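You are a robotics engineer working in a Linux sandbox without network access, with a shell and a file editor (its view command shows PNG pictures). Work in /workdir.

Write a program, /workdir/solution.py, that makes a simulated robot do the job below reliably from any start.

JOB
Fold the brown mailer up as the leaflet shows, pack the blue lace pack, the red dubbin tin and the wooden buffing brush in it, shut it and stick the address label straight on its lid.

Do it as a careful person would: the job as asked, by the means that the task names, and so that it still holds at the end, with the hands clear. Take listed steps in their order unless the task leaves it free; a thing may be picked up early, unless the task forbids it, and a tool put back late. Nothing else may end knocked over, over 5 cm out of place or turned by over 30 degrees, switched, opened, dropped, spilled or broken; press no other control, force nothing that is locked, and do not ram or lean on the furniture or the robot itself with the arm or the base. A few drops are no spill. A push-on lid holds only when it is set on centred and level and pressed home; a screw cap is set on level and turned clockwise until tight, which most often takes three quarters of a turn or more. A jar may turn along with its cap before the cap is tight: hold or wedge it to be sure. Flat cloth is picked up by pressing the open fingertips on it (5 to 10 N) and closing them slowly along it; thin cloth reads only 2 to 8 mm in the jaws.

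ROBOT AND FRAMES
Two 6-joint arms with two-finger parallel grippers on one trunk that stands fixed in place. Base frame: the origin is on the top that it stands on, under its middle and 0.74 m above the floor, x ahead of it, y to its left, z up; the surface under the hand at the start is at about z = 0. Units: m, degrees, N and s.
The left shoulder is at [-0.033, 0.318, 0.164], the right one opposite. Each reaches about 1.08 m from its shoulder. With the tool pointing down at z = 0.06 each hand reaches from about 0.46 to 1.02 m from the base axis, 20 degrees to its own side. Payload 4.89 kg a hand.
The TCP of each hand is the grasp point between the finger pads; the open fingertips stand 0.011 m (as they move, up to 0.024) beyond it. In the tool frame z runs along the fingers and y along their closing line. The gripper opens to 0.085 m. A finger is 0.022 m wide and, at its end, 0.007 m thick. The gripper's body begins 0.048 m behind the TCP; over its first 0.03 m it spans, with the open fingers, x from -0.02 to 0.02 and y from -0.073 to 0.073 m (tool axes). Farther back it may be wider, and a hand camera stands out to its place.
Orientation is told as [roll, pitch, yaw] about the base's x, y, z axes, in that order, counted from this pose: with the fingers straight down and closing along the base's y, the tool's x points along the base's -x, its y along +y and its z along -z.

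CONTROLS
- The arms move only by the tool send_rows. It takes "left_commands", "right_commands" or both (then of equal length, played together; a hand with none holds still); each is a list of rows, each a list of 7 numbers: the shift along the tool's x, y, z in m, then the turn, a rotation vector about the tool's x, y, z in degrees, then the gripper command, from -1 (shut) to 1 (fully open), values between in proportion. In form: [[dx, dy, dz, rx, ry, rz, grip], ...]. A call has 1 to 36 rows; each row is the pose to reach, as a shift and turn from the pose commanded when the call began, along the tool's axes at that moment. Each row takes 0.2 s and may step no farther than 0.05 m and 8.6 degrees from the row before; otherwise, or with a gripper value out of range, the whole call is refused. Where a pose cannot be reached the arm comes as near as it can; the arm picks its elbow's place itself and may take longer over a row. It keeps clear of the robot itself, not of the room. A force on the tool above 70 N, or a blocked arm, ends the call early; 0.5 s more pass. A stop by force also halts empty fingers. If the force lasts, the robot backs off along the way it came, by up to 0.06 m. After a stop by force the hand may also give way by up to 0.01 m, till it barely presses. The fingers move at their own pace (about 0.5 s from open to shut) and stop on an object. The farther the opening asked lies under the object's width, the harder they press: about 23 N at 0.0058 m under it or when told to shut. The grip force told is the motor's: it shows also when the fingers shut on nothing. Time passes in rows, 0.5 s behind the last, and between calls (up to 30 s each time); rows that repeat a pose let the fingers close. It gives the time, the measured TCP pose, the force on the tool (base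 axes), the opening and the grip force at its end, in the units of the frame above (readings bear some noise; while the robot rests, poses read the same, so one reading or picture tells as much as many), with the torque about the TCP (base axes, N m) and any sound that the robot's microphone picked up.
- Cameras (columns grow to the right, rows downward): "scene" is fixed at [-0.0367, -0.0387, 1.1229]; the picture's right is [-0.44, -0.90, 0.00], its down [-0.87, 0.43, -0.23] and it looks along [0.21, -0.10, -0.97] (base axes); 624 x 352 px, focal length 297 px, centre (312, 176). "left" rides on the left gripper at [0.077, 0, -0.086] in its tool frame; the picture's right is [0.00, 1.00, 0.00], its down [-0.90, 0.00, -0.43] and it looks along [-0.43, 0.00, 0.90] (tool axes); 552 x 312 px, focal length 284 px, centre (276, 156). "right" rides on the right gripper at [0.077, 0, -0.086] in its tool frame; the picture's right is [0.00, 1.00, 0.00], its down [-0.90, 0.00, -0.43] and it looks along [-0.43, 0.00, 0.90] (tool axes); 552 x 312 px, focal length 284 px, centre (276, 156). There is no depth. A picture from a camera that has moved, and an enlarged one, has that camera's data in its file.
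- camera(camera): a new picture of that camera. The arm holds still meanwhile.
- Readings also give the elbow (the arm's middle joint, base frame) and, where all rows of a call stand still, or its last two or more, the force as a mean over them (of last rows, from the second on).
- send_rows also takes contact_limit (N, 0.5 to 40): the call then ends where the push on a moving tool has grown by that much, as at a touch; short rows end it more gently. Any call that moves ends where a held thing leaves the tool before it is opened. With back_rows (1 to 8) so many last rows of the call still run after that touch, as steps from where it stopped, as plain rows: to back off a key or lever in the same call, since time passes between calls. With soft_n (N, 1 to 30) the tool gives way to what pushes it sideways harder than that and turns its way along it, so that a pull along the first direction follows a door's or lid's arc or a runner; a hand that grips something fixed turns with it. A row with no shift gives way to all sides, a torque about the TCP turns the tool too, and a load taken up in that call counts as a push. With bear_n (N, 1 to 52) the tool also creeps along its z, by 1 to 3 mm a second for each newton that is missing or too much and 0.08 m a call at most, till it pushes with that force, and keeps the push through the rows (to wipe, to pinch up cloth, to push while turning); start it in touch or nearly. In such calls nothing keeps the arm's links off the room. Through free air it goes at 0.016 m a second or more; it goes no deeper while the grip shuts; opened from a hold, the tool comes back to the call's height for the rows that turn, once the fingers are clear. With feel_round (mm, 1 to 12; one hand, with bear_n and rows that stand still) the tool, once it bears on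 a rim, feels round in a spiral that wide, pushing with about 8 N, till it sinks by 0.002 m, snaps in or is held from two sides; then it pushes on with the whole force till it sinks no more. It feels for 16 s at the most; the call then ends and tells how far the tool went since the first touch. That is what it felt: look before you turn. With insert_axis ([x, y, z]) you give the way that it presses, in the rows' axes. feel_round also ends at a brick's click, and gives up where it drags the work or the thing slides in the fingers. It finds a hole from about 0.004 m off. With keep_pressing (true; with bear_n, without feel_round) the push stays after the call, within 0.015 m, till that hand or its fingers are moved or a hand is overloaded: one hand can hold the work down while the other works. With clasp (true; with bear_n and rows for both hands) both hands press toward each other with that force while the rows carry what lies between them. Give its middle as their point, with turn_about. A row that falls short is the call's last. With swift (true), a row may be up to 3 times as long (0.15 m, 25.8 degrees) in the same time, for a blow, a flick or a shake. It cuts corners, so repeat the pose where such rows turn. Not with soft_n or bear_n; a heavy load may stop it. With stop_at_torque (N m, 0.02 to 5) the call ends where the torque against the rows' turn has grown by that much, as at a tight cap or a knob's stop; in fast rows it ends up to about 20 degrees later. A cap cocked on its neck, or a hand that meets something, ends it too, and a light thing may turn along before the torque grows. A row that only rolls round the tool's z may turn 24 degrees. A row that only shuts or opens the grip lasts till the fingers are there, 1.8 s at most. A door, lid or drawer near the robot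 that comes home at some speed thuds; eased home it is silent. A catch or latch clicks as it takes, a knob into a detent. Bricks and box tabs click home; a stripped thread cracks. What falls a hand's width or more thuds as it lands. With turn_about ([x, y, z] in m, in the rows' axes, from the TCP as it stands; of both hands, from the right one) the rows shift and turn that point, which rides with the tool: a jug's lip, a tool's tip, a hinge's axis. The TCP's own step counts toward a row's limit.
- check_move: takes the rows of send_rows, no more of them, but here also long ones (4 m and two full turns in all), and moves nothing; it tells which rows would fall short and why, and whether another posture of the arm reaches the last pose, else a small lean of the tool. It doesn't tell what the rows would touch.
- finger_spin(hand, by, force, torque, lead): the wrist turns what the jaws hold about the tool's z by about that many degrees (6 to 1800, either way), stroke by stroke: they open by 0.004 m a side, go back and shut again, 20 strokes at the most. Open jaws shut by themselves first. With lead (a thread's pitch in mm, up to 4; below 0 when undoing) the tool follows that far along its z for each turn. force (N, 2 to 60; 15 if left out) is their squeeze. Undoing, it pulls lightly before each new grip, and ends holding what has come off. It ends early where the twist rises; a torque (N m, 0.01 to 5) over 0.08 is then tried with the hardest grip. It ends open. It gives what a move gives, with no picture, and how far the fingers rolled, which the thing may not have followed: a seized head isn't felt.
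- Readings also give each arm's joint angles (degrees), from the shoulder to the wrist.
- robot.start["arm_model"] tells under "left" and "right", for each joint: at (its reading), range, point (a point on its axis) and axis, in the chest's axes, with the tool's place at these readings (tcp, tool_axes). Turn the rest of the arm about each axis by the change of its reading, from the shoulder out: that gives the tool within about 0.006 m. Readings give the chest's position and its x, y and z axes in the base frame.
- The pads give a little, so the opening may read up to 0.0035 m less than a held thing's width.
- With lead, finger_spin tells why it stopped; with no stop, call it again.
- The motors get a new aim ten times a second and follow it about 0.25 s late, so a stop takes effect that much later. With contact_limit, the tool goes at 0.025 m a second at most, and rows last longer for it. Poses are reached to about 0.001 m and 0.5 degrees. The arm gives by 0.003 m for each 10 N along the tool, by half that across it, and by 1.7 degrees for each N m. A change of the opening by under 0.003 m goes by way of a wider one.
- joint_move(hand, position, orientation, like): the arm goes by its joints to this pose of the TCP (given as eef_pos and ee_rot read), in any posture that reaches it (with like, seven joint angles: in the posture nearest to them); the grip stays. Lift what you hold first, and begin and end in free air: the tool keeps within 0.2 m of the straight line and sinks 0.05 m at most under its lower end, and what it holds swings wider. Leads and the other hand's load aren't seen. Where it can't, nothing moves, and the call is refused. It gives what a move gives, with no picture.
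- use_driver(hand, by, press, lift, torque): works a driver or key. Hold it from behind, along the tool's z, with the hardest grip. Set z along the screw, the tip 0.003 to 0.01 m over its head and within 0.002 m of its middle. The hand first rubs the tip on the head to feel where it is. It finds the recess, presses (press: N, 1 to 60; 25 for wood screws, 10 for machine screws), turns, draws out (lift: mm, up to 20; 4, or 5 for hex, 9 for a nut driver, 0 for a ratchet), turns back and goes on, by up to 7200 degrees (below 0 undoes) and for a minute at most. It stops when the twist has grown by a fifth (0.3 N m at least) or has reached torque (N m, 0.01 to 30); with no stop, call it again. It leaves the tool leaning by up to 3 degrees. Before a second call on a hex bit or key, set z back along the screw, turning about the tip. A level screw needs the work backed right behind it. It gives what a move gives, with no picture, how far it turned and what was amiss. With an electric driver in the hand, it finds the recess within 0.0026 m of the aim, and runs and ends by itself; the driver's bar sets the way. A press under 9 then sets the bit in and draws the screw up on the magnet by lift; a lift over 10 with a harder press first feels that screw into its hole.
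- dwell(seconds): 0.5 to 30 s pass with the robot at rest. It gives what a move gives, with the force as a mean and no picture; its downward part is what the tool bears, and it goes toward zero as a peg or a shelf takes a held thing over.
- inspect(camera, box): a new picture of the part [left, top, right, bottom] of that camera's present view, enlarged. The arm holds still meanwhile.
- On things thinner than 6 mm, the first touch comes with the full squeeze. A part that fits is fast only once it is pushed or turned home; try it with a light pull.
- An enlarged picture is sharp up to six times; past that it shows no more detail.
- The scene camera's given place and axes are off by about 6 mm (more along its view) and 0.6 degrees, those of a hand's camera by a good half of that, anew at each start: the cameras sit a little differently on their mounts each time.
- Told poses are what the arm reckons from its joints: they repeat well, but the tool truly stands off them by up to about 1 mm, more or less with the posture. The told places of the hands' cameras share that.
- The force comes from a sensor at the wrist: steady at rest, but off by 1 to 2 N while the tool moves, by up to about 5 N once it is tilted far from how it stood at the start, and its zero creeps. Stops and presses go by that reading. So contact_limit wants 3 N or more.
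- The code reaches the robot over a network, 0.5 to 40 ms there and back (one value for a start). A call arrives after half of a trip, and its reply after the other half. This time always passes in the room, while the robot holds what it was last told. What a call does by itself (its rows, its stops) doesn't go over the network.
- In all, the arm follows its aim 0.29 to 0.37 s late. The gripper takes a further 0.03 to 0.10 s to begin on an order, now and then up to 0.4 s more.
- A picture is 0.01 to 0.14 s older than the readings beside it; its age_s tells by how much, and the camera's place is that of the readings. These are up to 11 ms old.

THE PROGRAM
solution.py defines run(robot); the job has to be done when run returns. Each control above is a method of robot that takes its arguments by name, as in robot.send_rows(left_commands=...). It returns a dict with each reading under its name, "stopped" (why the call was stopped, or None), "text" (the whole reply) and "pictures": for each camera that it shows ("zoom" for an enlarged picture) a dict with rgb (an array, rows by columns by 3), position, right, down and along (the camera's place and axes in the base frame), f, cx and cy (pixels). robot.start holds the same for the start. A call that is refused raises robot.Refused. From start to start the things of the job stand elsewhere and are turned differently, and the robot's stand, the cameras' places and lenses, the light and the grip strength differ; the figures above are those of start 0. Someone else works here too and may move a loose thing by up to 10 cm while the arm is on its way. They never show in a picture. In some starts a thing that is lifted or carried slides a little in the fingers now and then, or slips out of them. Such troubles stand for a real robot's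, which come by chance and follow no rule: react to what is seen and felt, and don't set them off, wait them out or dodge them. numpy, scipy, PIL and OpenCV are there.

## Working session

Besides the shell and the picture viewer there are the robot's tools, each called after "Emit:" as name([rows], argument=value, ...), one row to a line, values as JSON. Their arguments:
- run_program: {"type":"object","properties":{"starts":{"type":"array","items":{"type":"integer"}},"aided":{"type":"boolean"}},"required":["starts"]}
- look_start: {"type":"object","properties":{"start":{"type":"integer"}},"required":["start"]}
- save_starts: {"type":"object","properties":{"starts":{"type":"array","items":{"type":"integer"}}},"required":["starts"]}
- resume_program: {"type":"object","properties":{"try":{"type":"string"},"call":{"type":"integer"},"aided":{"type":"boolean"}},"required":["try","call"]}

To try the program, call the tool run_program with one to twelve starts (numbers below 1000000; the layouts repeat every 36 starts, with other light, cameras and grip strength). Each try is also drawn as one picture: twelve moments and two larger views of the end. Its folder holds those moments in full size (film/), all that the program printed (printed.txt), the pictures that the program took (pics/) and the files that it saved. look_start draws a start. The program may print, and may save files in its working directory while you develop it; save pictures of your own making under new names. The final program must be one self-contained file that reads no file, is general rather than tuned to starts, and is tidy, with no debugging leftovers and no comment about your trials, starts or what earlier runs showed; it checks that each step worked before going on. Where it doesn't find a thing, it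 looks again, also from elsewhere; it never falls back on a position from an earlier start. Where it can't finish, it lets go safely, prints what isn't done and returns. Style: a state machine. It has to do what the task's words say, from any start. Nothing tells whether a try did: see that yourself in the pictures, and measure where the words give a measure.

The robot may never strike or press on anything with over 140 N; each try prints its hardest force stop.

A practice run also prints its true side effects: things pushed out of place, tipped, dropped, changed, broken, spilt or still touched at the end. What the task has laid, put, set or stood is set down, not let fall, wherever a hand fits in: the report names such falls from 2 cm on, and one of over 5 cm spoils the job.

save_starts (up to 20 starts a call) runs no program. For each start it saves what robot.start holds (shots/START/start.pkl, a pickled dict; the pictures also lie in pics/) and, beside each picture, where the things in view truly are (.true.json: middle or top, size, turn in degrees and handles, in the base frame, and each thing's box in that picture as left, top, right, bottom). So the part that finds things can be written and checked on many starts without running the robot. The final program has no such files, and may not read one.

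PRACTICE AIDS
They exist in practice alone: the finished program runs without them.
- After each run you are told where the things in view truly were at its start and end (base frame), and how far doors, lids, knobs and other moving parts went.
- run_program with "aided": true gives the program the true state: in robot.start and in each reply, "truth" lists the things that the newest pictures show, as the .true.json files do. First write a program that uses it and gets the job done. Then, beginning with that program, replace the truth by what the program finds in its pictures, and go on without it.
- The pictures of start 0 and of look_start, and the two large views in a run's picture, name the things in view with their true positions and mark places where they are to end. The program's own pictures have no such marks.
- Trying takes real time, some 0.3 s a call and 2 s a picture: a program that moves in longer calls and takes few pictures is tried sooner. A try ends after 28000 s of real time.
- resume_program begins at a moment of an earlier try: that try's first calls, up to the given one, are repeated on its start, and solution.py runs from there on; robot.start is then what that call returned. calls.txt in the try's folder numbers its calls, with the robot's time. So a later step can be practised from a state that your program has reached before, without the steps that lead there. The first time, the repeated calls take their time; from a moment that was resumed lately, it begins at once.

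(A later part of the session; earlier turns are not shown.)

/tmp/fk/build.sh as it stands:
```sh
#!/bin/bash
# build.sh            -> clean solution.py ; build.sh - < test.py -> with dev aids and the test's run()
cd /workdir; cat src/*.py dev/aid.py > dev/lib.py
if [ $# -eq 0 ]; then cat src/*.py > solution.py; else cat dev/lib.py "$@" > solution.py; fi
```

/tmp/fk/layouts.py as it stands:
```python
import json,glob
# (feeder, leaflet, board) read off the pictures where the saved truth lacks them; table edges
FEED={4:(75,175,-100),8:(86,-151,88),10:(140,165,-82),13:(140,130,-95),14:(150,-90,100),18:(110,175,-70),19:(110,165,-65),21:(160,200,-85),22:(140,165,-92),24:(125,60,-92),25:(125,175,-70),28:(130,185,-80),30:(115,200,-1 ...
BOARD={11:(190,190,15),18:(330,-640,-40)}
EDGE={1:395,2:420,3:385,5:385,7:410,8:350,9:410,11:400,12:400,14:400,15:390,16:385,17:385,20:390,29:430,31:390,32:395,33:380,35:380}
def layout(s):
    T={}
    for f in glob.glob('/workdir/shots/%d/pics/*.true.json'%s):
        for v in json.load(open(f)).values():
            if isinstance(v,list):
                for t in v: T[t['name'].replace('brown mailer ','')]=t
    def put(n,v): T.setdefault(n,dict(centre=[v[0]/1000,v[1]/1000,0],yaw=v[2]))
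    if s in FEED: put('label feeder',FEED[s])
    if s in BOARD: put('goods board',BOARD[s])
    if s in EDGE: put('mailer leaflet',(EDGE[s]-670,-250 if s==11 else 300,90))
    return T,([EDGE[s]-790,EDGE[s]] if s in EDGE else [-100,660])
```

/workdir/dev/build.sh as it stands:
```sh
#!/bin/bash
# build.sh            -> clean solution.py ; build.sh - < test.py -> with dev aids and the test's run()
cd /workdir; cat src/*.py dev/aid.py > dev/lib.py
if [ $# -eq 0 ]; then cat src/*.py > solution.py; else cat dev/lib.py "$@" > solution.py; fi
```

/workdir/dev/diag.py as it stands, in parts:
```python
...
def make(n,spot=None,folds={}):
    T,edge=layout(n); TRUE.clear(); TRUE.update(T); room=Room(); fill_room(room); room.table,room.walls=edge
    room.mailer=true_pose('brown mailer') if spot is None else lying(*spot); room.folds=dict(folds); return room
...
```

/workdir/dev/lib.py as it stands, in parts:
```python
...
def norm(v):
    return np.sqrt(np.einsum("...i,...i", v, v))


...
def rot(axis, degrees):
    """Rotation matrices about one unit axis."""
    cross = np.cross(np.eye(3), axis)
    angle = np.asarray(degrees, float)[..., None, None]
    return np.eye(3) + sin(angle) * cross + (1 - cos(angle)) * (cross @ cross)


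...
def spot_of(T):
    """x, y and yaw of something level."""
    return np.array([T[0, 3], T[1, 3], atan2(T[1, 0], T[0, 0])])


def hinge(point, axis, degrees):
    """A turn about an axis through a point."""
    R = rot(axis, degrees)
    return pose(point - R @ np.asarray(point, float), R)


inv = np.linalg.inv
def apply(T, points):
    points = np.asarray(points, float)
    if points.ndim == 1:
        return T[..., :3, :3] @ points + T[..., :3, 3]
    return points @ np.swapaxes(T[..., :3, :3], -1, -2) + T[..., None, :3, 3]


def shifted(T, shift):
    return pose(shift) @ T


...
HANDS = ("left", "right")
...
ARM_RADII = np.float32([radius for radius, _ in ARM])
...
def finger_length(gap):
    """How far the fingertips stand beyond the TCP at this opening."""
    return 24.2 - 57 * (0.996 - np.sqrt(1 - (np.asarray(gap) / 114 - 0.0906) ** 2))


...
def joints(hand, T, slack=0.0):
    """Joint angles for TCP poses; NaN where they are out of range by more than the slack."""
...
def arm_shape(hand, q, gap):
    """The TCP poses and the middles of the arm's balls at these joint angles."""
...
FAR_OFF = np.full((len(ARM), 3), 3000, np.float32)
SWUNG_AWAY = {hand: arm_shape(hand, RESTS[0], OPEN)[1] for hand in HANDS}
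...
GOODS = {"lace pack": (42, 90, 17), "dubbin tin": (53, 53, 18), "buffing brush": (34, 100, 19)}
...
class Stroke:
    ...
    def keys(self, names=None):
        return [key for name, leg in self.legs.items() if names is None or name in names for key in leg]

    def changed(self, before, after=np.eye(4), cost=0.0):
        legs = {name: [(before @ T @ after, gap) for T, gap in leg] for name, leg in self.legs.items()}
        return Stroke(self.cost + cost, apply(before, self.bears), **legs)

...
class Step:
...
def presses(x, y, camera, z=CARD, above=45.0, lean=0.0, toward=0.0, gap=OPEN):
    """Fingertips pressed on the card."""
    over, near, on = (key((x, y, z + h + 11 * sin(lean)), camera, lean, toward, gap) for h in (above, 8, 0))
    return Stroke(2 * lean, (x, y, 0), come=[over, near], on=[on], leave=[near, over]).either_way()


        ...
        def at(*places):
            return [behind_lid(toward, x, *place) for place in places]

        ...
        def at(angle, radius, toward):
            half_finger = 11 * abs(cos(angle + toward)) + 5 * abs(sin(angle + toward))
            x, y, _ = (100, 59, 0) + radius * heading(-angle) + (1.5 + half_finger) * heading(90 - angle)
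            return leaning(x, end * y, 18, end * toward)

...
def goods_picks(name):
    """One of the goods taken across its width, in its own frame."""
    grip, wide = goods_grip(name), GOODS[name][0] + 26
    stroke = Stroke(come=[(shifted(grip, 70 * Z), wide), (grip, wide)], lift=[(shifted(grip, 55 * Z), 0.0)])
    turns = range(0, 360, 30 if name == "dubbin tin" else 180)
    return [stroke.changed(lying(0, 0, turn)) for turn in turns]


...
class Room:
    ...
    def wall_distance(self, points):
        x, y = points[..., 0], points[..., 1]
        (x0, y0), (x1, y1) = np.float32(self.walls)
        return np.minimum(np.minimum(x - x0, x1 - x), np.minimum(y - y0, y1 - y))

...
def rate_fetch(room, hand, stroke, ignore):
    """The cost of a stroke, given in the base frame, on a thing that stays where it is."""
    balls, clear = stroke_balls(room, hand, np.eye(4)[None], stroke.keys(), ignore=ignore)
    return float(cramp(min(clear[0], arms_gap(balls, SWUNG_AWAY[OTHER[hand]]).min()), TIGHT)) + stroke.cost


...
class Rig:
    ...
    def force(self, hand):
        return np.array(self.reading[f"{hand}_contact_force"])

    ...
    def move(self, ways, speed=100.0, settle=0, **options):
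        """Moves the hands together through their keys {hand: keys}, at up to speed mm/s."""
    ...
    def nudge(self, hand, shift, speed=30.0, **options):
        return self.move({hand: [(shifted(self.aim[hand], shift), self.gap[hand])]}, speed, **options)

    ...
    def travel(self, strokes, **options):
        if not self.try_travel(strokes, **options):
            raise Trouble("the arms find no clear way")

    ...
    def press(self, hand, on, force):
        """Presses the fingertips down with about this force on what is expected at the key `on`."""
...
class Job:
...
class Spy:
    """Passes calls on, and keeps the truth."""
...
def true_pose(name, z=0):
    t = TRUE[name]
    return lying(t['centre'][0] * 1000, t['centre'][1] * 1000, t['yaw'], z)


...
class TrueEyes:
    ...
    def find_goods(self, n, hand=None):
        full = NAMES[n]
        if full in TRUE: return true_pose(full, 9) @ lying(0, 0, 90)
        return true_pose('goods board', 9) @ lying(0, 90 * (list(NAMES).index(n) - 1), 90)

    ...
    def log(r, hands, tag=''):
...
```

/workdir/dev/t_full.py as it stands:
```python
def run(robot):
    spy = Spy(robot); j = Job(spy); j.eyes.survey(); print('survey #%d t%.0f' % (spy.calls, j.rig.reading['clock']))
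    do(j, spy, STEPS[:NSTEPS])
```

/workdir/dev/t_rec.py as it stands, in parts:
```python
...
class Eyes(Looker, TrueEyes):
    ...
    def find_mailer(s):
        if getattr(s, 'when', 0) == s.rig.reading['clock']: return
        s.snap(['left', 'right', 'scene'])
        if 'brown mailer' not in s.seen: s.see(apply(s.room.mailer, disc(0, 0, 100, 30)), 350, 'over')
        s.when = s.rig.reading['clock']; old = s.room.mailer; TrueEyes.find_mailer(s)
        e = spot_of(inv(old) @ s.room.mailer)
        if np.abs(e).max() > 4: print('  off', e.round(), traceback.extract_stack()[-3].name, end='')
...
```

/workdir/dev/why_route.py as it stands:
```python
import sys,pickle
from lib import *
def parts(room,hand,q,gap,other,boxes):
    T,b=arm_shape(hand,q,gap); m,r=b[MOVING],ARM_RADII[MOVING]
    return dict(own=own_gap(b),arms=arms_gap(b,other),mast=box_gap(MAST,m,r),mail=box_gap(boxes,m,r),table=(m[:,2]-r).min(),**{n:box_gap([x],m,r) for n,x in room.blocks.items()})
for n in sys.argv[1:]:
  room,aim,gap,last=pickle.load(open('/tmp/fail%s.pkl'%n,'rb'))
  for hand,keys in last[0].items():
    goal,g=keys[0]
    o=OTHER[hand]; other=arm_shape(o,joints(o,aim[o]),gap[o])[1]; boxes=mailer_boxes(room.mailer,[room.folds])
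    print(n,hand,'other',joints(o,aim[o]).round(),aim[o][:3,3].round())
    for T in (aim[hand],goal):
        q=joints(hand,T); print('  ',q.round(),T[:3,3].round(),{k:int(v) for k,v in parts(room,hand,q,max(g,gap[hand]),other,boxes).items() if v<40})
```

```bash
cd /workdir
dev/build.sh dev/t_layouts.py dev/t_rec.py - <<'E'
def run(robot):
    spy = Spy(robot); j = Job(spy); rig=j.rig; room=j.room; h='right'; TrueEyes.find_mailer(j.eyes)
    def tell(tag):
        M=true_pose('brown mailer'); print(tag,spot_of(inv(M)@rig.at(h)).round(),'M',spot_of(M).round(),'F',rig.force(h),'T',rig.reading[h+'_wrist_torque'][2])
    def down(x,y,cam,gap,f):
        s=min((s.changed(room.mailer) for s in presses(x,y,cam,gap=gap)),key=lambda s:np.nan_to_num(abs(joints(h,s.keys()[0][0])[5]),nan=999))
        rig.travel({h:s.keys()}); rig.move({h:s.legs['come']},80); rig.press(h,s.legs['on'][0],f); tell('down')
    def up():
        rig.nudge(h,50*Z,150); TrueEyes.find_mailer(j.eyes)
    def go(deg,a,b):
        T=rig.aim[h]; rig.move({h:[(shifted(hinge(T[:3,3],Z,deg)@T,T[:3,:3]@(a,b,0)),rig.gap[h])]},90); tell('go %d %d %d'%(deg,a,b))
    for x,y,cam,gap,f in ((-98,98,0,68,12),(-98,98,0,68,22),(-80,283,0,55,16),(-222,48,90,60,16)):
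        try:
            down(x,y,cam,gap,f)
            for m in ((25,0,0),(-25,0,0),(0,0,30),(0,0,-30),(15,30,0),(-15,-30,0)): go(*m)
        except Trouble as e: print(e); tell('stop')
        up()
    spy.camera(camera='left')
E
```

```text
(no output)
```

Emit:
run_program(starts=[4], aided=true)

```text
start 4: the program ran to its end; ended at 65 s after 40 calls; force stops 0; side effects: none; picture: runs/068_start4/film.png
truly, at the start (base frame, m): brown mailer middle [0.084, -0.196, 0.002], turned -66.0 degrees; blue lace pack middle [0.255, -0.765, 0.018], turned -12.0 degrees; brown mailer inside top [0.087, -0.194, 0.003], turned -66.0 degrees; red dubbin tin middle [0.273, -0.677, 0.018], turned -16.0 degrees; wooden buffing brush middle [0.281, -0.587, 0.019], turned -5.0 degrees; address label middle [0.053, 0.153, 0.075], turned -108.0 degrees; mailer leaflet middle [0.516, -0.223, 0.133], turned -83.0 degrees; brown mailer tuck flap middle [0.344, -0.078, 0.002], turned to -0.0 degrees (shut 90.0, open 0.0); brown mailer lid middle [0.26, -0.116, 0.002], turned to -0.0 degrees (shut 90.0, open 0.0); brown mailer right lid wing middle [0.309, -0.227, 0.002], turned to 0.0 degrees (shut 90.0, open 0.0); brown mailer left lid wing middle [0.21, -0.006, 0.002], turned to 0.0 degrees (shut 90.0, open 0.0); brown mailer back wall middle [0.173, -0.156, 0.002], turned to -0.0 degrees (shut 90.0, open 0.0); goods board middle [0.268, -0.676, 0.005], turned -8.0 degrees; brown mailer right back ear middle [0.223, -0.271, 0.002], turned to 0.0 degrees (shut 90.0, open 0.0); brown mailer left back ear middle [0.119, -0.041, 0.002], turned to 0.0 degrees (shut 90.0, open 0.0)
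truly, at the end (base frame, m): brown mailer middle [0.072, -0.194, 0.002], turned -67.0 degrees; blue lace pack middle [0.255, -0.765, 0.018], turned -12.0 degrees; brown mailer inside top [0.075, -0.193, 0.003], turned -67.0 degrees; address label middle [0.053, 0.153, 0.075], turned -108.0 degrees; label feeder middle [0.088, 0.142, 0.038], turned -108.0 degrees; brown mailer left back ear middle [0.111, -0.04, 0.002], turned to 0.1 degrees (shut 90.0, open 0.0); brown mailer left inner wall middle [-0.016, 0.013, 0.002], turned to 0.0 degrees (shut 90.0, open 0.0); brown mailer left outer wall middle [0.016, -0.064, 0.002], turned to 0.0 degrees (shut 90.0, open 0.0); brown mailer left lid wing middle [0.202, -0.008, 0.002], turned to 0.3 degrees (shut 90.0, open 0.0); brown mailer back wall middle [0.162, -0.156, 0.002], turned to -0.0 degrees (shut 90.0, open 0.0); brown mailer left front ear middle [-0.066, -0.116, 0.002], turned to 0.1 degrees (shut 90.0, open 0.0); brown mailer lid middle [0.25, -0.119, 0.002], turned to 0.0 degrees (shut 90.0, open 0.0); brown mailer tuck flap middle [0.335, -0.083, 0.002], turned to -0.0 degrees (shut 90.0, open 0.0); brown mailer front wall middle [-0.018, -0.233, 0.002], turned to 0.0 degrees (shut 90.0, open 0.0); brown mailer right back ear middle [0.21, -0.273, 0.002], turned to 0.2 degrees (shut 90.0, open 0.0); brown mailer right lid wing middle [0.297, -0.23, 0.002], turned to 0.0 degrees (shut 90.0, open 0.0)
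truly, parts that move: brown mailer tuck flap turns from 90 (shut) to 0 (open) degrees: -0 at the start, -0 to -0 on the way, -0 at the end; brown mailer lid turns from 90 (shut) to 0 (open) degrees: -0 at the start, -0 to 0.1 on the way, 0 at the end; brown mailer right lid wing turns from 90 (shut) to 0 (open) degrees: 0 at the start, 0 to 0 on the way, 0 at the end; brown mailer left lid wing turns from 90 (shut) to 0 (open) degrees: 0 at the start, 0 to 0.3 on the way, 0.3 at the end; brown mailer back wall turns from 90 (shut) to 0 (open) degrees: -0 at the start, -0 to -0 on the way, -0 at the end; brown mailer right back ear turns from 90 (shut) to 0 (open) degrees: 0 at the start, 0 to 0.2 on the way, 0.2 at the end; brown mailer left back ear turns from 90 (shut) to 0 (open) degrees: 0 at the start, 0 to 0.1 on the way, 0.1 at the end; brown mailer left outer wall turns from 90 (shut) to 0 (open) degrees: -0 at the start, -0 to 0.1 on the way, 0 at the end
down [-98.  98.  -0.] M [  84. -196.  -66.] F [-0.8 -3.7 13.6] T -0.01
go 25 0 0 [-97.  98.  20.] M [  93. -198.  -62.] F [-2.2  0.2 11.1] T -0.25
go -25 0 0 [-96. 100.   5.] M [  71. -189.  -71.] F [ 0.   2.2 11.2] T 0.16
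go 0 0 30 [-95.  81.   5.] M [  63. -194.  -71.] F [ 5.6  0.  13.8] T 0.01
go 0 0 -30 [-96.  99.   5.] M [  71. -190.  -71.] F [-4.  -2.6 17. ] T -0.04
go 15 30 0 [-90.  98.  15.] M [  94. -214.  -66.] F [-1.4  3.2 12.9] T -0.02
go -15 -30 0 [-95.  96.   6.] M [  67. -191.  -72.] F [ 3.2 -3.3  9.7] T 0.01
down [-98.  98.  -0.] M [  67. -191.  -72.] F [ 1.2 -6.  20.8] T 0.02
go 25 0 0 [-99.  97.  11.] M [ 101. -202.  -58.] F [ 1.1 -0.9 17. ] T -0.32
go -25 0 0 [-100.  100.   -7.] M [  85. -200.  -64.] F [ 1.8  1.8 13.1] T 0.22
go 0 0 30 [-103.   85.   -8.] M [  73. -205.  -64.] F [ 5.9  2.7 16.4] T 0.02
go 0 0 -30 [-101.  100.   -7.] M [  81. -202.  -65.] F [-6.7 -2.3 21.4] T -0.02
go 15 30 0 [-95.  97.   0.] M [ 109. -226.  -57.] F [-2.1  4.5 16.4] T -0.03
go -15 -30 0 [-101.   98.   -8.] M [  80. -205.  -64.] F [ 2.7 -2.9 11.8] T 0.0
down [-80. 284.   0.] M [  80. -205.  -64.] F [-1.2 -2.4 15.6] T -0.01
go 25 0 0 [-82. 283.  23.] M [  84. -210.  -63.] F [-2.6 -0.1 15.9] T -0.27
go -25 0 0 [-81. 285.  -0.] M [  83. -209.  -63.] F [ 0.3  1.8 11.9] T 0.23
go 0 0 30 [-81. 270.  -1.] M [  70. -216.  -63.] F [ 2.6 -1.6 13.3] T 0.02
go 0 0 -30 [-83. 279.   0.] M [  84. -206.  -64.] F [-4.9 -0.4 15. ] T 0.03
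go 15 30 0 [-72. 277.  11.] M [ 108. -236.  -60.] F [-2.7  4.7 17.4] T 0.0
go -15 -30 0 [-79. 275.   3.] M [  72. -195.  -67.] F [ 3.9 -4.7 14.2] T 0.07
the arm stopped: row 11 (row 11: the arm would meet the robot's body; short by 0.01 m and 3.0 degrees)
stop [-207.   94.  -75.] M [  72. -194.  -67.] F [ 0.1  0.  -0.6] T 0.0
```

```bash
cd /workdir; dev/build.sh dev/t_layouts.py dev/t_rec.py - <<'E'
def run(robot):
    spy = Spy(robot); j = Job(spy); rig=j.rig; room=j.room; h='right'; TrueEyes.find_mailer(j.eyes)
    def rel(): return spot_of(inv(true_pose('brown mailer'))@rig.at(h))
    def down(x,y,cam,gap,f,lean):
        s=min((s.changed(room.mailer) for s in presses(x,y,cam,gap=gap,lean=lean,toward=cam+180)),key=lambda s:np.nan_to_num(abs(joints(h,s.keys()[0][0])[5]),nan=999))
        rig.travel({h:s.keys()}); rig.move({h:s.legs['come']},80); rig.press(h,s.legs['on'][0],f); print('down',x,y,gap,f,lean)
    def up():
        rig.nudge(h,50*Z,150); TrueEyes.find_mailer(j.eyes); print()
    def go(deg,a,b,n):
        T=rig.aim[h]; r=rel(); p=apply(T,(0,0,finger_length(rig.gap[h]))); d=rot(Z,spot_of(T)[2])@(a,b,0)
        rig.move({h:[(shifted(hinge(p,Z,deg*k/n)@T,d*k/n),rig.gap[h]) for k in range(1,n+1)]},200); print(' %s%s N%.0f'%((deg,a,b,n),(rel()-r).round().astype(int),rig.force(h)[2]),end='')
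    for x,y,cam,gap,f,lean in ((-98,98,0,68,14,0),(-98,98,0,68,30,0),(-98,98,0,68,14,20),(-128,140,0,85,14,0),(-98,98,0,68,6,0)):
        try:
            down(x,y,cam,gap,f,lean)
            for m in ((-25,0,0,14),(25,0,0,14),(0,0,30,8),(0,0,-30,8)): go(*m)
        except Trouble as e: print(e)
        up()
E
```

```text
(no output)
```

Emit:
run_program(starts=[4], aided=true)

```text
start 4: the program ran to its end; ended at 101 s after 46 calls; force stops 0; side effects: none; picture: runs/069_start4/film.png
truly, at the start (base frame, m): brown mailer middle [0.084, -0.196, 0.002], turned -66.0 degrees; blue lace pack middle [0.255, -0.765, 0.018], turned -12.0 degrees; brown mailer inside top [0.087, -0.194, 0.003], turned -66.0 degrees; red dubbin tin middle [0.273, -0.677, 0.018], turned -16.0 degrees; wooden buffing brush middle [0.281, -0.587, 0.019], turned -5.0 degrees; address label middle [0.053, 0.153, 0.075], turned -108.0 degrees; mailer leaflet middle [0.516, -0.223, 0.133], turned -83.0 degrees; brown mailer tuck flap middle [0.344, -0.078, 0.002], turned to -0.0 degrees (shut 90.0, open 0.0); brown mailer lid middle [0.26, -0.116, 0.002], turned to -0.0 degrees (shut 90.0, open 0.0); brown mailer right lid wing middle [0.309, -0.227, 0.002], turned to 0.0 degrees (shut 90.0, open 0.0); brown mailer left lid wing middle [0.21, -0.006, 0.002], turned to 0.0 degrees (shut 90.0, open 0.0); brown mailer back wall middle [0.173, -0.156, 0.002], turned to -0.0 degrees (shut 90.0, open 0.0); goods board middle [0.268, -0.676, 0.005], turned -8.0 degrees; brown mailer right back ear middle [0.223, -0.271, 0.002], turned to 0.0 degrees (shut 90.0, open 0.0); brown mailer left back ear middle [0.119, -0.041, 0.002], turned to 0.0 degrees (shut 90.0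, open 0.0)
truly, at the end (base frame, m): brown mailer middle [0.082, -0.194, 0.002], turned -65.0 degrees; blue lace pack middle [0.255, -0.765, 0.018], turned -12.0 degrees; brown mailer inside top [0.086, -0.193, 0.003], turned -65.0 degrees; address label middle [0.053, 0.153, 0.075], turned -108.0 degrees; brown mailer left back ear middle [0.115, -0.039, 0.002], turned to 0.0 degrees (shut 90.0, open 0.0); brown mailer back wall middle [0.171, -0.153, 0.002], turned to -0.0 degrees (shut 90.0, open 0.0); brown mailer left lid wing middle [0.205, -0.003, 0.002], turned to 0.1 degrees (shut 90.0, open 0.0); brown mailer left outer wall middle [0.022, -0.066, 0.002], turned to -0.0 degrees (shut 90.0, open 0.0); brown mailer left wall top middle [0.004, -0.028, 0.002], turned to 0.3 degrees (shut 90.0, open 0.0); brown mailer lid middle [0.257, -0.112, 0.002], turned to 0.0 degrees (shut 90.0, open 0.0); brown mailer left inner wall middle [-0.014, 0.009, 0.002], turned to 0.1 degrees (shut 90.0, open 0.0); brown mailer left front ear middle [-0.058, -0.121, 0.002], turned to 0.3 degrees (shut 90.0, open 0.0); label feeder middle [0.088, 0.142, 0.038], turned -108.0 degrees; brown mailer tuck flap middle [0.341, -0.073, 0.002], turned to 0.0 degrees (shut 90.0, open 0.0); brown mailer front wall middle [-0.006, -0.236, 0.002], turned to 0.7 degrees (shut 90.0, open 0.0); brown mailer right back ear middle [0.223, -0.268, 0.002], turned to 0.7 degrees (shut 90.0, open 0.0)
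truly, parts that move: brown mailer tuck flap turns from 90 (shut) to 0 (open) degrees: -0 at the start, -0.5 to 0.1 on the way, 0 at the end; brown mailer lid turns from 90 (shut) to 0 (open) degrees: -0 at the start, -0.3 to 0.2 on the way, 0 at the end; brown mailer right lid wing turns from 90 (shut) to 0 (open) degrees: 0 at the start, 0 to 0 on the way, 0 at the end; brown mailer left lid wing turns from 90 (shut) to 0 (open) degrees: 0 at the start, 0 to 0.2 on the way, 0.1 at the end; brown mailer back wall turns from 90 (shut) to 0 (open) degrees: -0 at the start, -3.6 to 0.4 on the way, -0 at the end; brown mailer right back ear turns from 90 (shut) to 0 (open) degrees: 0 at the start, 0 to 0.7 on the way, 0.7 at the end; brown mailer left back ear turns from 90 (shut) to 0 (open) degrees: 0 at the start, 0 to 1 on the way, 0 at the end; brown mailer left outer wall turns from 90 (shut) to 0 (open) degrees: -0 at the start, -15.4 to 0.1 on the way, -0 at the end
down -98 98 68 14 0
 (-25, 0, 0, 14)[  2   1 -11] N14 (25, 0, 0, 14)[1 0 8] N13 (0, 0, 30, 8)[ 0 16  2] N16 (0, 0, -30, 8)[ -1 -13   0] N12
down -98 98 68 30 0
 (-25, 0, 0, 14)[ 0  0 -9] N24 (25, 0, 0, 14)[1 1 6] N22 (0, 0, 30, 8)[ 0 12  1] N26 (0, 0, -30, 8)[  1 -10  -1] N19
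down -98 98 68 14 20
 (-25, 0, 0, 14)[ 1  0 -5] N13 (25, 0, 0, 14)[-2 -1  4] N9 (0, 0, 30, 8)[-1  0  1] N9 (0, 0, -30, 8)[ 0 -1  0] N9
down -128 140 85 14 0
 (-25, 0, 0, 14)[ -2   0 -11] N10 (25, 0, 0, 14)[ 1  0 15] N7 (0, 0, 30, 8)[-2  5  2] N12 (0, 0, -30, 8)[ 2 -6 -1] N10
down -98 98 68 6 0
 (-25, 0, 0, 14)[ -1   0 -14] N10 (25, 0, 0, 14)[ 1  0 12] N10 (0, 0, 30, 8)[ 0 12  1] N7 (0, 0, -30, 8)[  0 -13  -1] N5
```

```bash
cd /workdir; dev/build.sh dev/t_layouts.py dev/t_rec.py - <<'E'
def run(robot):
    spy = Spy(robot); j = Job(spy); rig=j.rig; room=j.room; h='right'; TrueEyes.find_mailer(j.eyes)
    def rel(): return spot_of(inv(true_pose('brown mailer'))@rig.at(h))
    def down(x,y,cam,gap,f,lean):
        s=min((s.changed(room.mailer) for t in (0,180) for s in presses(x,y,cam,gap=gap,lean=lean,toward=cam+t)),key=lambda s:rate_fetch(room,h,s,())+np.nan_to_num(abs(joints(h,s.keys()[0][0])[5]),nan=999))
        rig.travel({h:s.keys()}); rig.move({h:s.legs['come']},80); rig.press(h,s.legs['on'][0],f); print('down',x,y,gap,f,lean)
    def up():
        rig.nudge(h,50*Z,150); TrueEyes.find_mailer(j.eyes); print()
    def go(deg,a,b,n):
        T=rig.aim[h]; r=rel(); p=apply(true_pose('brown mailer'),(0,60,0)); d=rot(Z,spot_of(T)[2])@(a,b,0)
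        rig.move({h:[(shifted(hinge(p,Z,deg*k/n)@T,d*k/n),rig.gap[h]) for k in range(1,n+1)]},200); print(' %s%s N%.0f'%((deg,a,b,n),(rel()-r).round().astype(int),rig.force(h)[2]),end='')
    for x,y,cam,gap,f,lean in ((-98,98,0,68,18,25),(-98,98,0,85,18,25),(-105,-90,0,68,18,15),(-222,-44,90,60,18,25),(-140,-48,90,68,18,25)):
        try:
            down(x,y,cam,gap,f,lean)
            for m in ((30,0,0,10),(-30,0,0,5),(0,30,0,3),(0,-30,0,3),(0,0,-30,2),(0,0,30,2)): go(*m)
        except Trouble as e: print(e)
        up()
E
```

```text
(no output)
```

Emit:
run_program(starts=[20], aided=true)

```text
start 20: the program crashed; ended at 73 s after 46 calls; force stops 0; side effects: none; picture: runs/070_start20/film.png
truly, at the start (base frame, m): brown mailer middle [0.259, 0.375, 0.002], turned 101.0 degrees; blue lace pack middle [0.206, 0.73, 0.018], turned 80.0 degrees; brown mailer inside top [0.255, 0.375, 0.003], turned 101.0 degrees; red dubbin tin middle [0.117, 0.744, 0.018], turned 76.0 degrees; wooden buffing brush middle [0.027, 0.749, 0.019], turned 87.0 degrees; address label middle [0.184, -0.078, 0.075], turned 105.0 degrees; brown mailer left inner wall middle [0.3, 0.154, 0.002], turned to 0.0 degrees (shut 90.0, open 0.0); goods board middle [0.117, 0.739, 0.005], turned 84.0 degrees; brown mailer right inner wall middle [0.218, 0.597, 0.002], turned to 0.0 degrees (shut 90.0, open 0.0); brown mailer left wall top middle [0.293, 0.195, 0.002], turned to 0.0 degrees (shut 90.0, open 0.0); brown mailer left front ear middle [0.377, 0.269, 0.002], turned to -0.0 degrees (shut 90.0, open 0.0); brown mailer right wall top middle [0.225, 0.556, 0.002], turned to 0.0 degrees (shut 90.0, open 0.0); brown mailer left outer wall middle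 [0.285, 0.236, 0.002], turned to -0.0 degrees (shut 90.0, open 0.0); brown mailer right front ear middle [0.33, 0.517, 0.002], turned to -0.0 degrees (shut 90.0, open 0.0); brown mailer right outer wall middle [0.233, 0.515, 0.002], turned to -0.0 degrees (shut 90.0, open 0.0); label feeder middle [0.148, -0.087, 0.038], turned 105.0 degrees
truly, at the end (base frame, m): brown mailer middle [0.235, 0.413, 0.002], turned 120.0 degrees; blue lace pack middle [0.206, 0.732, 0.018], turned 80.0 degrees; brown mailer inside top [0.232, 0.411, 0.003], turned 120.0 degrees; red dubbin tin middle [0.117, 0.746, 0.018], turned 76.0 degrees; wooden buffing brush middle [0.027, 0.75, 0.019], turned 87.0 degrees; brown mailer left front ear middle [0.382, 0.351, 0.002], turned to -0.0 degrees (shut 90.0, open 0.0); brown mailer left wall top middle [0.327, 0.253, 0.002], turned to -0.1 degrees (shut 90.0, open 0.0); brown mailer left inner wall middle [0.347, 0.217, 0.002], turned to 0.2 degrees (shut 90.0, open 0.0); brown mailer left outer wall middle [0.306, 0.29, 0.002], turned to 0.0 degrees (shut 90.0, open 0.0); brown mailer front wall middle [0.32, 0.461, 0.002], turned to -0.1 degrees (shut 90.0, open 0.0); brown mailer left back ear middle [0.215, 0.255, 0.002], turned to 1.0 degrees (shut 90.0, open 0.0); brown mailer back wall middle [0.151, 0.365, 0.002], turned to 0.0 degrees (shut 90.0, open 0.0); brown mailer left lid wing middle [0.128, 0.212, 0.002], turned to 0.1 degrees (shut 90.0, open 0.0); brown mailer right front ear middle [0.256, 0.57, 0.002], turned to 0.3 degrees (shut 90.0, open 0.0); brown mailer right outer wall middle [0.165, 0.536, 0.002], turned to 0.0 degrees (shut 90.0, open 0.0); brown mailer lid middle [0.067, 0.317, 0.002], turned to 0.0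 degrees (shut 90.0, open 0.0)
truly, parts that move: brown mailer left inner wall turns from 90 (shut) to 0 (open) degrees: 0 at the start, 0 to 0.2 on the way, 0.2 at the end; brown mailer right inner wall turns from 90 (shut) to 0 (open) degrees: 0 at the start, 0 to 0.5 on the way, 0.5 at the end; brown mailer left wall top turns from 90 (shut) to 0 (open) degrees: 0 at the start, -0.1 to 0.2 on the way, -0.1 at the end; brown mailer left front ear turns from 90 (shut) to 0 (open) degrees: -0 at the start, -0.1 to 0.1 on the way, -0 at the end; brown mailer right wall top turns from 90 (shut) to 0 (open) degrees: 0 at the start, 0 to 0.4 on the way, 0.2 at the end; brown mailer left outer wall turns from 90 (shut) to 0 (open) degrees: -0 at the start, -1.5 to -0 on the way, 0 at the end; brown mailer right front ear turns from 90 (shut) to 0 (open) degrees: -0 at the start, -0 to 0.3 on the way, 0.3 at the end; brown mailer right outer wall turns from 90 (shut) to 0 (open) degrees: -0 at the start, -0 to -0 on the way, 0 at the end
down -98 98 68 18 25
 (30, 0, 0, 10)[-1 -1  1] N18 (-30, 0, 0, 5)[  1   1 357] N14 (0, 30, 0, 3)[0 0 0] N15 (0, -30, 0, 3)[ 1 -1  0] N16 (0, 0, -30, 2)[0 2 0] N14 (0, 0, 30, 2)[0 0 0] N15
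down -98 98 85 18 25
 (30, 0, 0, 10)[  -4   -6 -352] N13 (-30, 0, 0, 5)[  8  15 347] N13 (0, 30, 0, 3)[-3 -2  1] N13 (0, -30, 0, 3)[ 2 -1 -1] N13 (0, 0, -30, 2)[0 4 1] N12 (0, 0, 30, 2)[-2 -6  1] N14
down -105 -90 68 18 15
 (30, 0, 0, 10)[ 12 -11  11] N12 (-30, 0, 0, 5)[-20  26 347] N8 (0, 30, 0, 3)[  -6   -2 -357] N7 (0, -30, 0, 3)[  4   2 358] N8 (0, 0, -30, 2)[ 0 12  1] N11 (0, 0, 30, 2)[  0 -13   0] N13
down -222 -44 60 18 25
the arm stopped: row 7 (row 7: joint 3 at its end (1 is at the shoulder); short by 0.008 m and 2.0 degrees)
Traceback (most recent call last):
  File "solution.py", line 1740, in run
    up()
    ~~^^
  File "solution.py", line 1731, in up
    rig.nudge(h,50*Z,150); TrueEyes.find_mailer(j.eyes); print()
    ~~~~~~~~~^^^^^^^^^^^^
  File "solution.py", line 1148, in nudge
    return self.move({hand: [(shifted(self.aim[hand], shift), self.gap[hand])]}, speed, **options)
           ~~~~~~~~~^^^^^^^^^^^^^^^^^^^^^^^^^^^^^^^^^^^^^^^^^^^^^^^^^^^^^^^^^^^^^^^^^^^^^^^^^^^^^^
  File "solution.py", line 1145, in move
    return self.send({hand: keys[1:] + keys[-1:] * settle for hand, keys in rows.items()}, **options)
           ~~~~~~~~~^^^^^^^^^^^^^^^^^^^^^^^^^^^^^^^^^^^^^^^^^^^^^^^^^^^^^^^^^^^^^^^^^^^^^^^^^^^^^^^^^
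  File "solution.py", line 1115, in send
    raise Trouble(f"the arm stopped: {stopped}")
<run_path>.Trouble: the arm stopped: row 2 (row 2: joint 3 at its end (1 is at the shoulder); short by 0.026 m and 0.0 degrees)
```

```bash
cd /workdir
cd dev; cat > d3.py <<'E'
from diag import *
from why_route import parts
for n in range(36):
    room=make(n); E=TrueEyes(None,room); out=''
    for name in GOODS:
        place=E.find_goods(name); picks=[s.changed(place) for s in goods_picks(name)]
        c=min(rate_fetch(room,h,p,('board',)) for p in picks for h in HANDS)
        if c>100:
            h='left' if place[1,3]>0 else 'right'; print(n,name,round(c) if c<1e9 else c,spot_of(place).round(),'r',norm(place[:2,3]-SWUNG_AWAY[h][0,:2]).round())
            for p in picks[:2]:
                for T,g in p.legs['come']:
                    q=joints(h,T,30); print('     ',q.round(),{k:int(v) for k,v in parts(room,h,q,g,FAR_OFF,[]).items() if v<30 and k not in('board','table')},(room.wall_distance(arm_shape(h,q,g)[1])-ARM_RADII).min().round())
E
sed -i 's/^for n in sys.argv\[1:\]:/for n in sys.argv[1:]*(__name__=="__main__"):/' why_route.py; python d3.py
```

```text
0 lace pack inf [ 301. -579.   25.] r 289.0
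      [ -62.  -17.  138.  110.   91. -177.] {} 252.0
      [ -62.   -7.  145.  126.   91. -177.] {} 252.0
      [-60. -34. 153. 132.  89.   5.] {} 326.0
      [-60. -17. 161. 156.  89.   5.] {'own': -3} 326.0
5 buffing brush inf [224. 907.  86.] r 514.0
      [-80.  13. 113. 125.  78.  96.] {} -2.0
      [-80.  20. 117. 136.  78.  96.] {} -2.0
      [-93.  10. 117. 125. 102. -97.] {} -4.0
      [-93.  17. 121. 137. 102. -97.] {} -4.0
10 buffing brush inf [ 240. -625. -161.] r 273.0
      [-80. -41. 155. 126.  92.  -9.] {'own': 28} 280.0
      [-80. -25. 164. 151.  92.  -9.] {'own': -22} 280.0
      [-77. -19. 140. 109.  89. 174.] {} 202.0
      [-77.  -9. 146. 125.  89. 174.] {} 202.0
15 lace pack inf [ 176.  921. -126.] r 514.0
      [ -97.   13.  111.  116.   99. -133.] {} -27.0
      [ -97.   20.  115.  126.   99. -133.] {} -27.0
      [-87.  10. 119. 136.  80.  57.] {} -1.0
      [-87.  18. 123. 148.  80.  57.] {} -1.0
16 buffing brush 150 [  87.  641. -107.] r 223.0
      [-130.  -40.  149.   99.   96. -148.] {} 260.0
      [-130.  -30.  158.  118.   96. -148.] {'own': 17} 260.0
      [-106.  -43.  154.  118.   80.   56.] {} 270.0
      [-106.  -29.  163.  140.   80.   56.] {'own': -20} 270.0
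19 lace pack inf [ 161. -599.   -5.] r 206.0
      [-100.  -36.  147.  100.   89.  175.] {} 223.0
      [-100.  -26.  156.  118.   89.  175.] {} 223.0
      [-105.  -69.  158.  101.   92.  -10.] {'own': -48} 305.0
      [-105.  -66.  168.  114.   92.  -10.] {'own': -57} 305.0
24 buffing brush 104 [  73. -650.  101.] r 230.0
      [-109.  -40.  153.  119.   80.   60.] {} 228.0
      [-109.  -26.  162.  142.   80.   60.] {'own': -11} 228.0
      [-133.  -38.  148.  101.   97. -145.] {} 221.0
      [-133.  -28.  157.  119.   97. -145.] {'own': 21} 221.0
28 buffing brush 131 [ 294. -627.   18.] r 312.0
      [ -68.  -12.  135.  111.   91. -176.] {} 199.0
      [ -68.   -3.  141.  126.   91. -176.] {} 199.0
      [-66. -27. 151. 136.  89.   6.] {} 278.0
      [-66. -12. 158. 158.  89.   6.] {'own': 19} 278.0
30 lace pack inf [ 257. -444.  -14.] r 198.0
      [ -65.  -53.  152.   89.   98. -142.] {'own': -16, 'mast': 4} 371.0
      [ -65.  -46.  161.  106.   98. -142.] {'own': -11} 371.0
      [-31. -47. 154. 111.  79.  72.] {'own': 19} 363.0
      [-31. -34. 163. 133.  79.  72.] {'own': -22} 363.0
32 lace pack inf [246. 621. 169.] r 274.0
      [ -77.  -20.  140.  109.   90. -178.] {} 233.0
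      [ -77.  -10.  147.  125.   90. -178.] {} 233.0
      [-76. -38. 155. 128.  89.   3.] {} 313.0
      [-76. -22. 163. 153.  89.   3.] {'own': -17} 313.0
```

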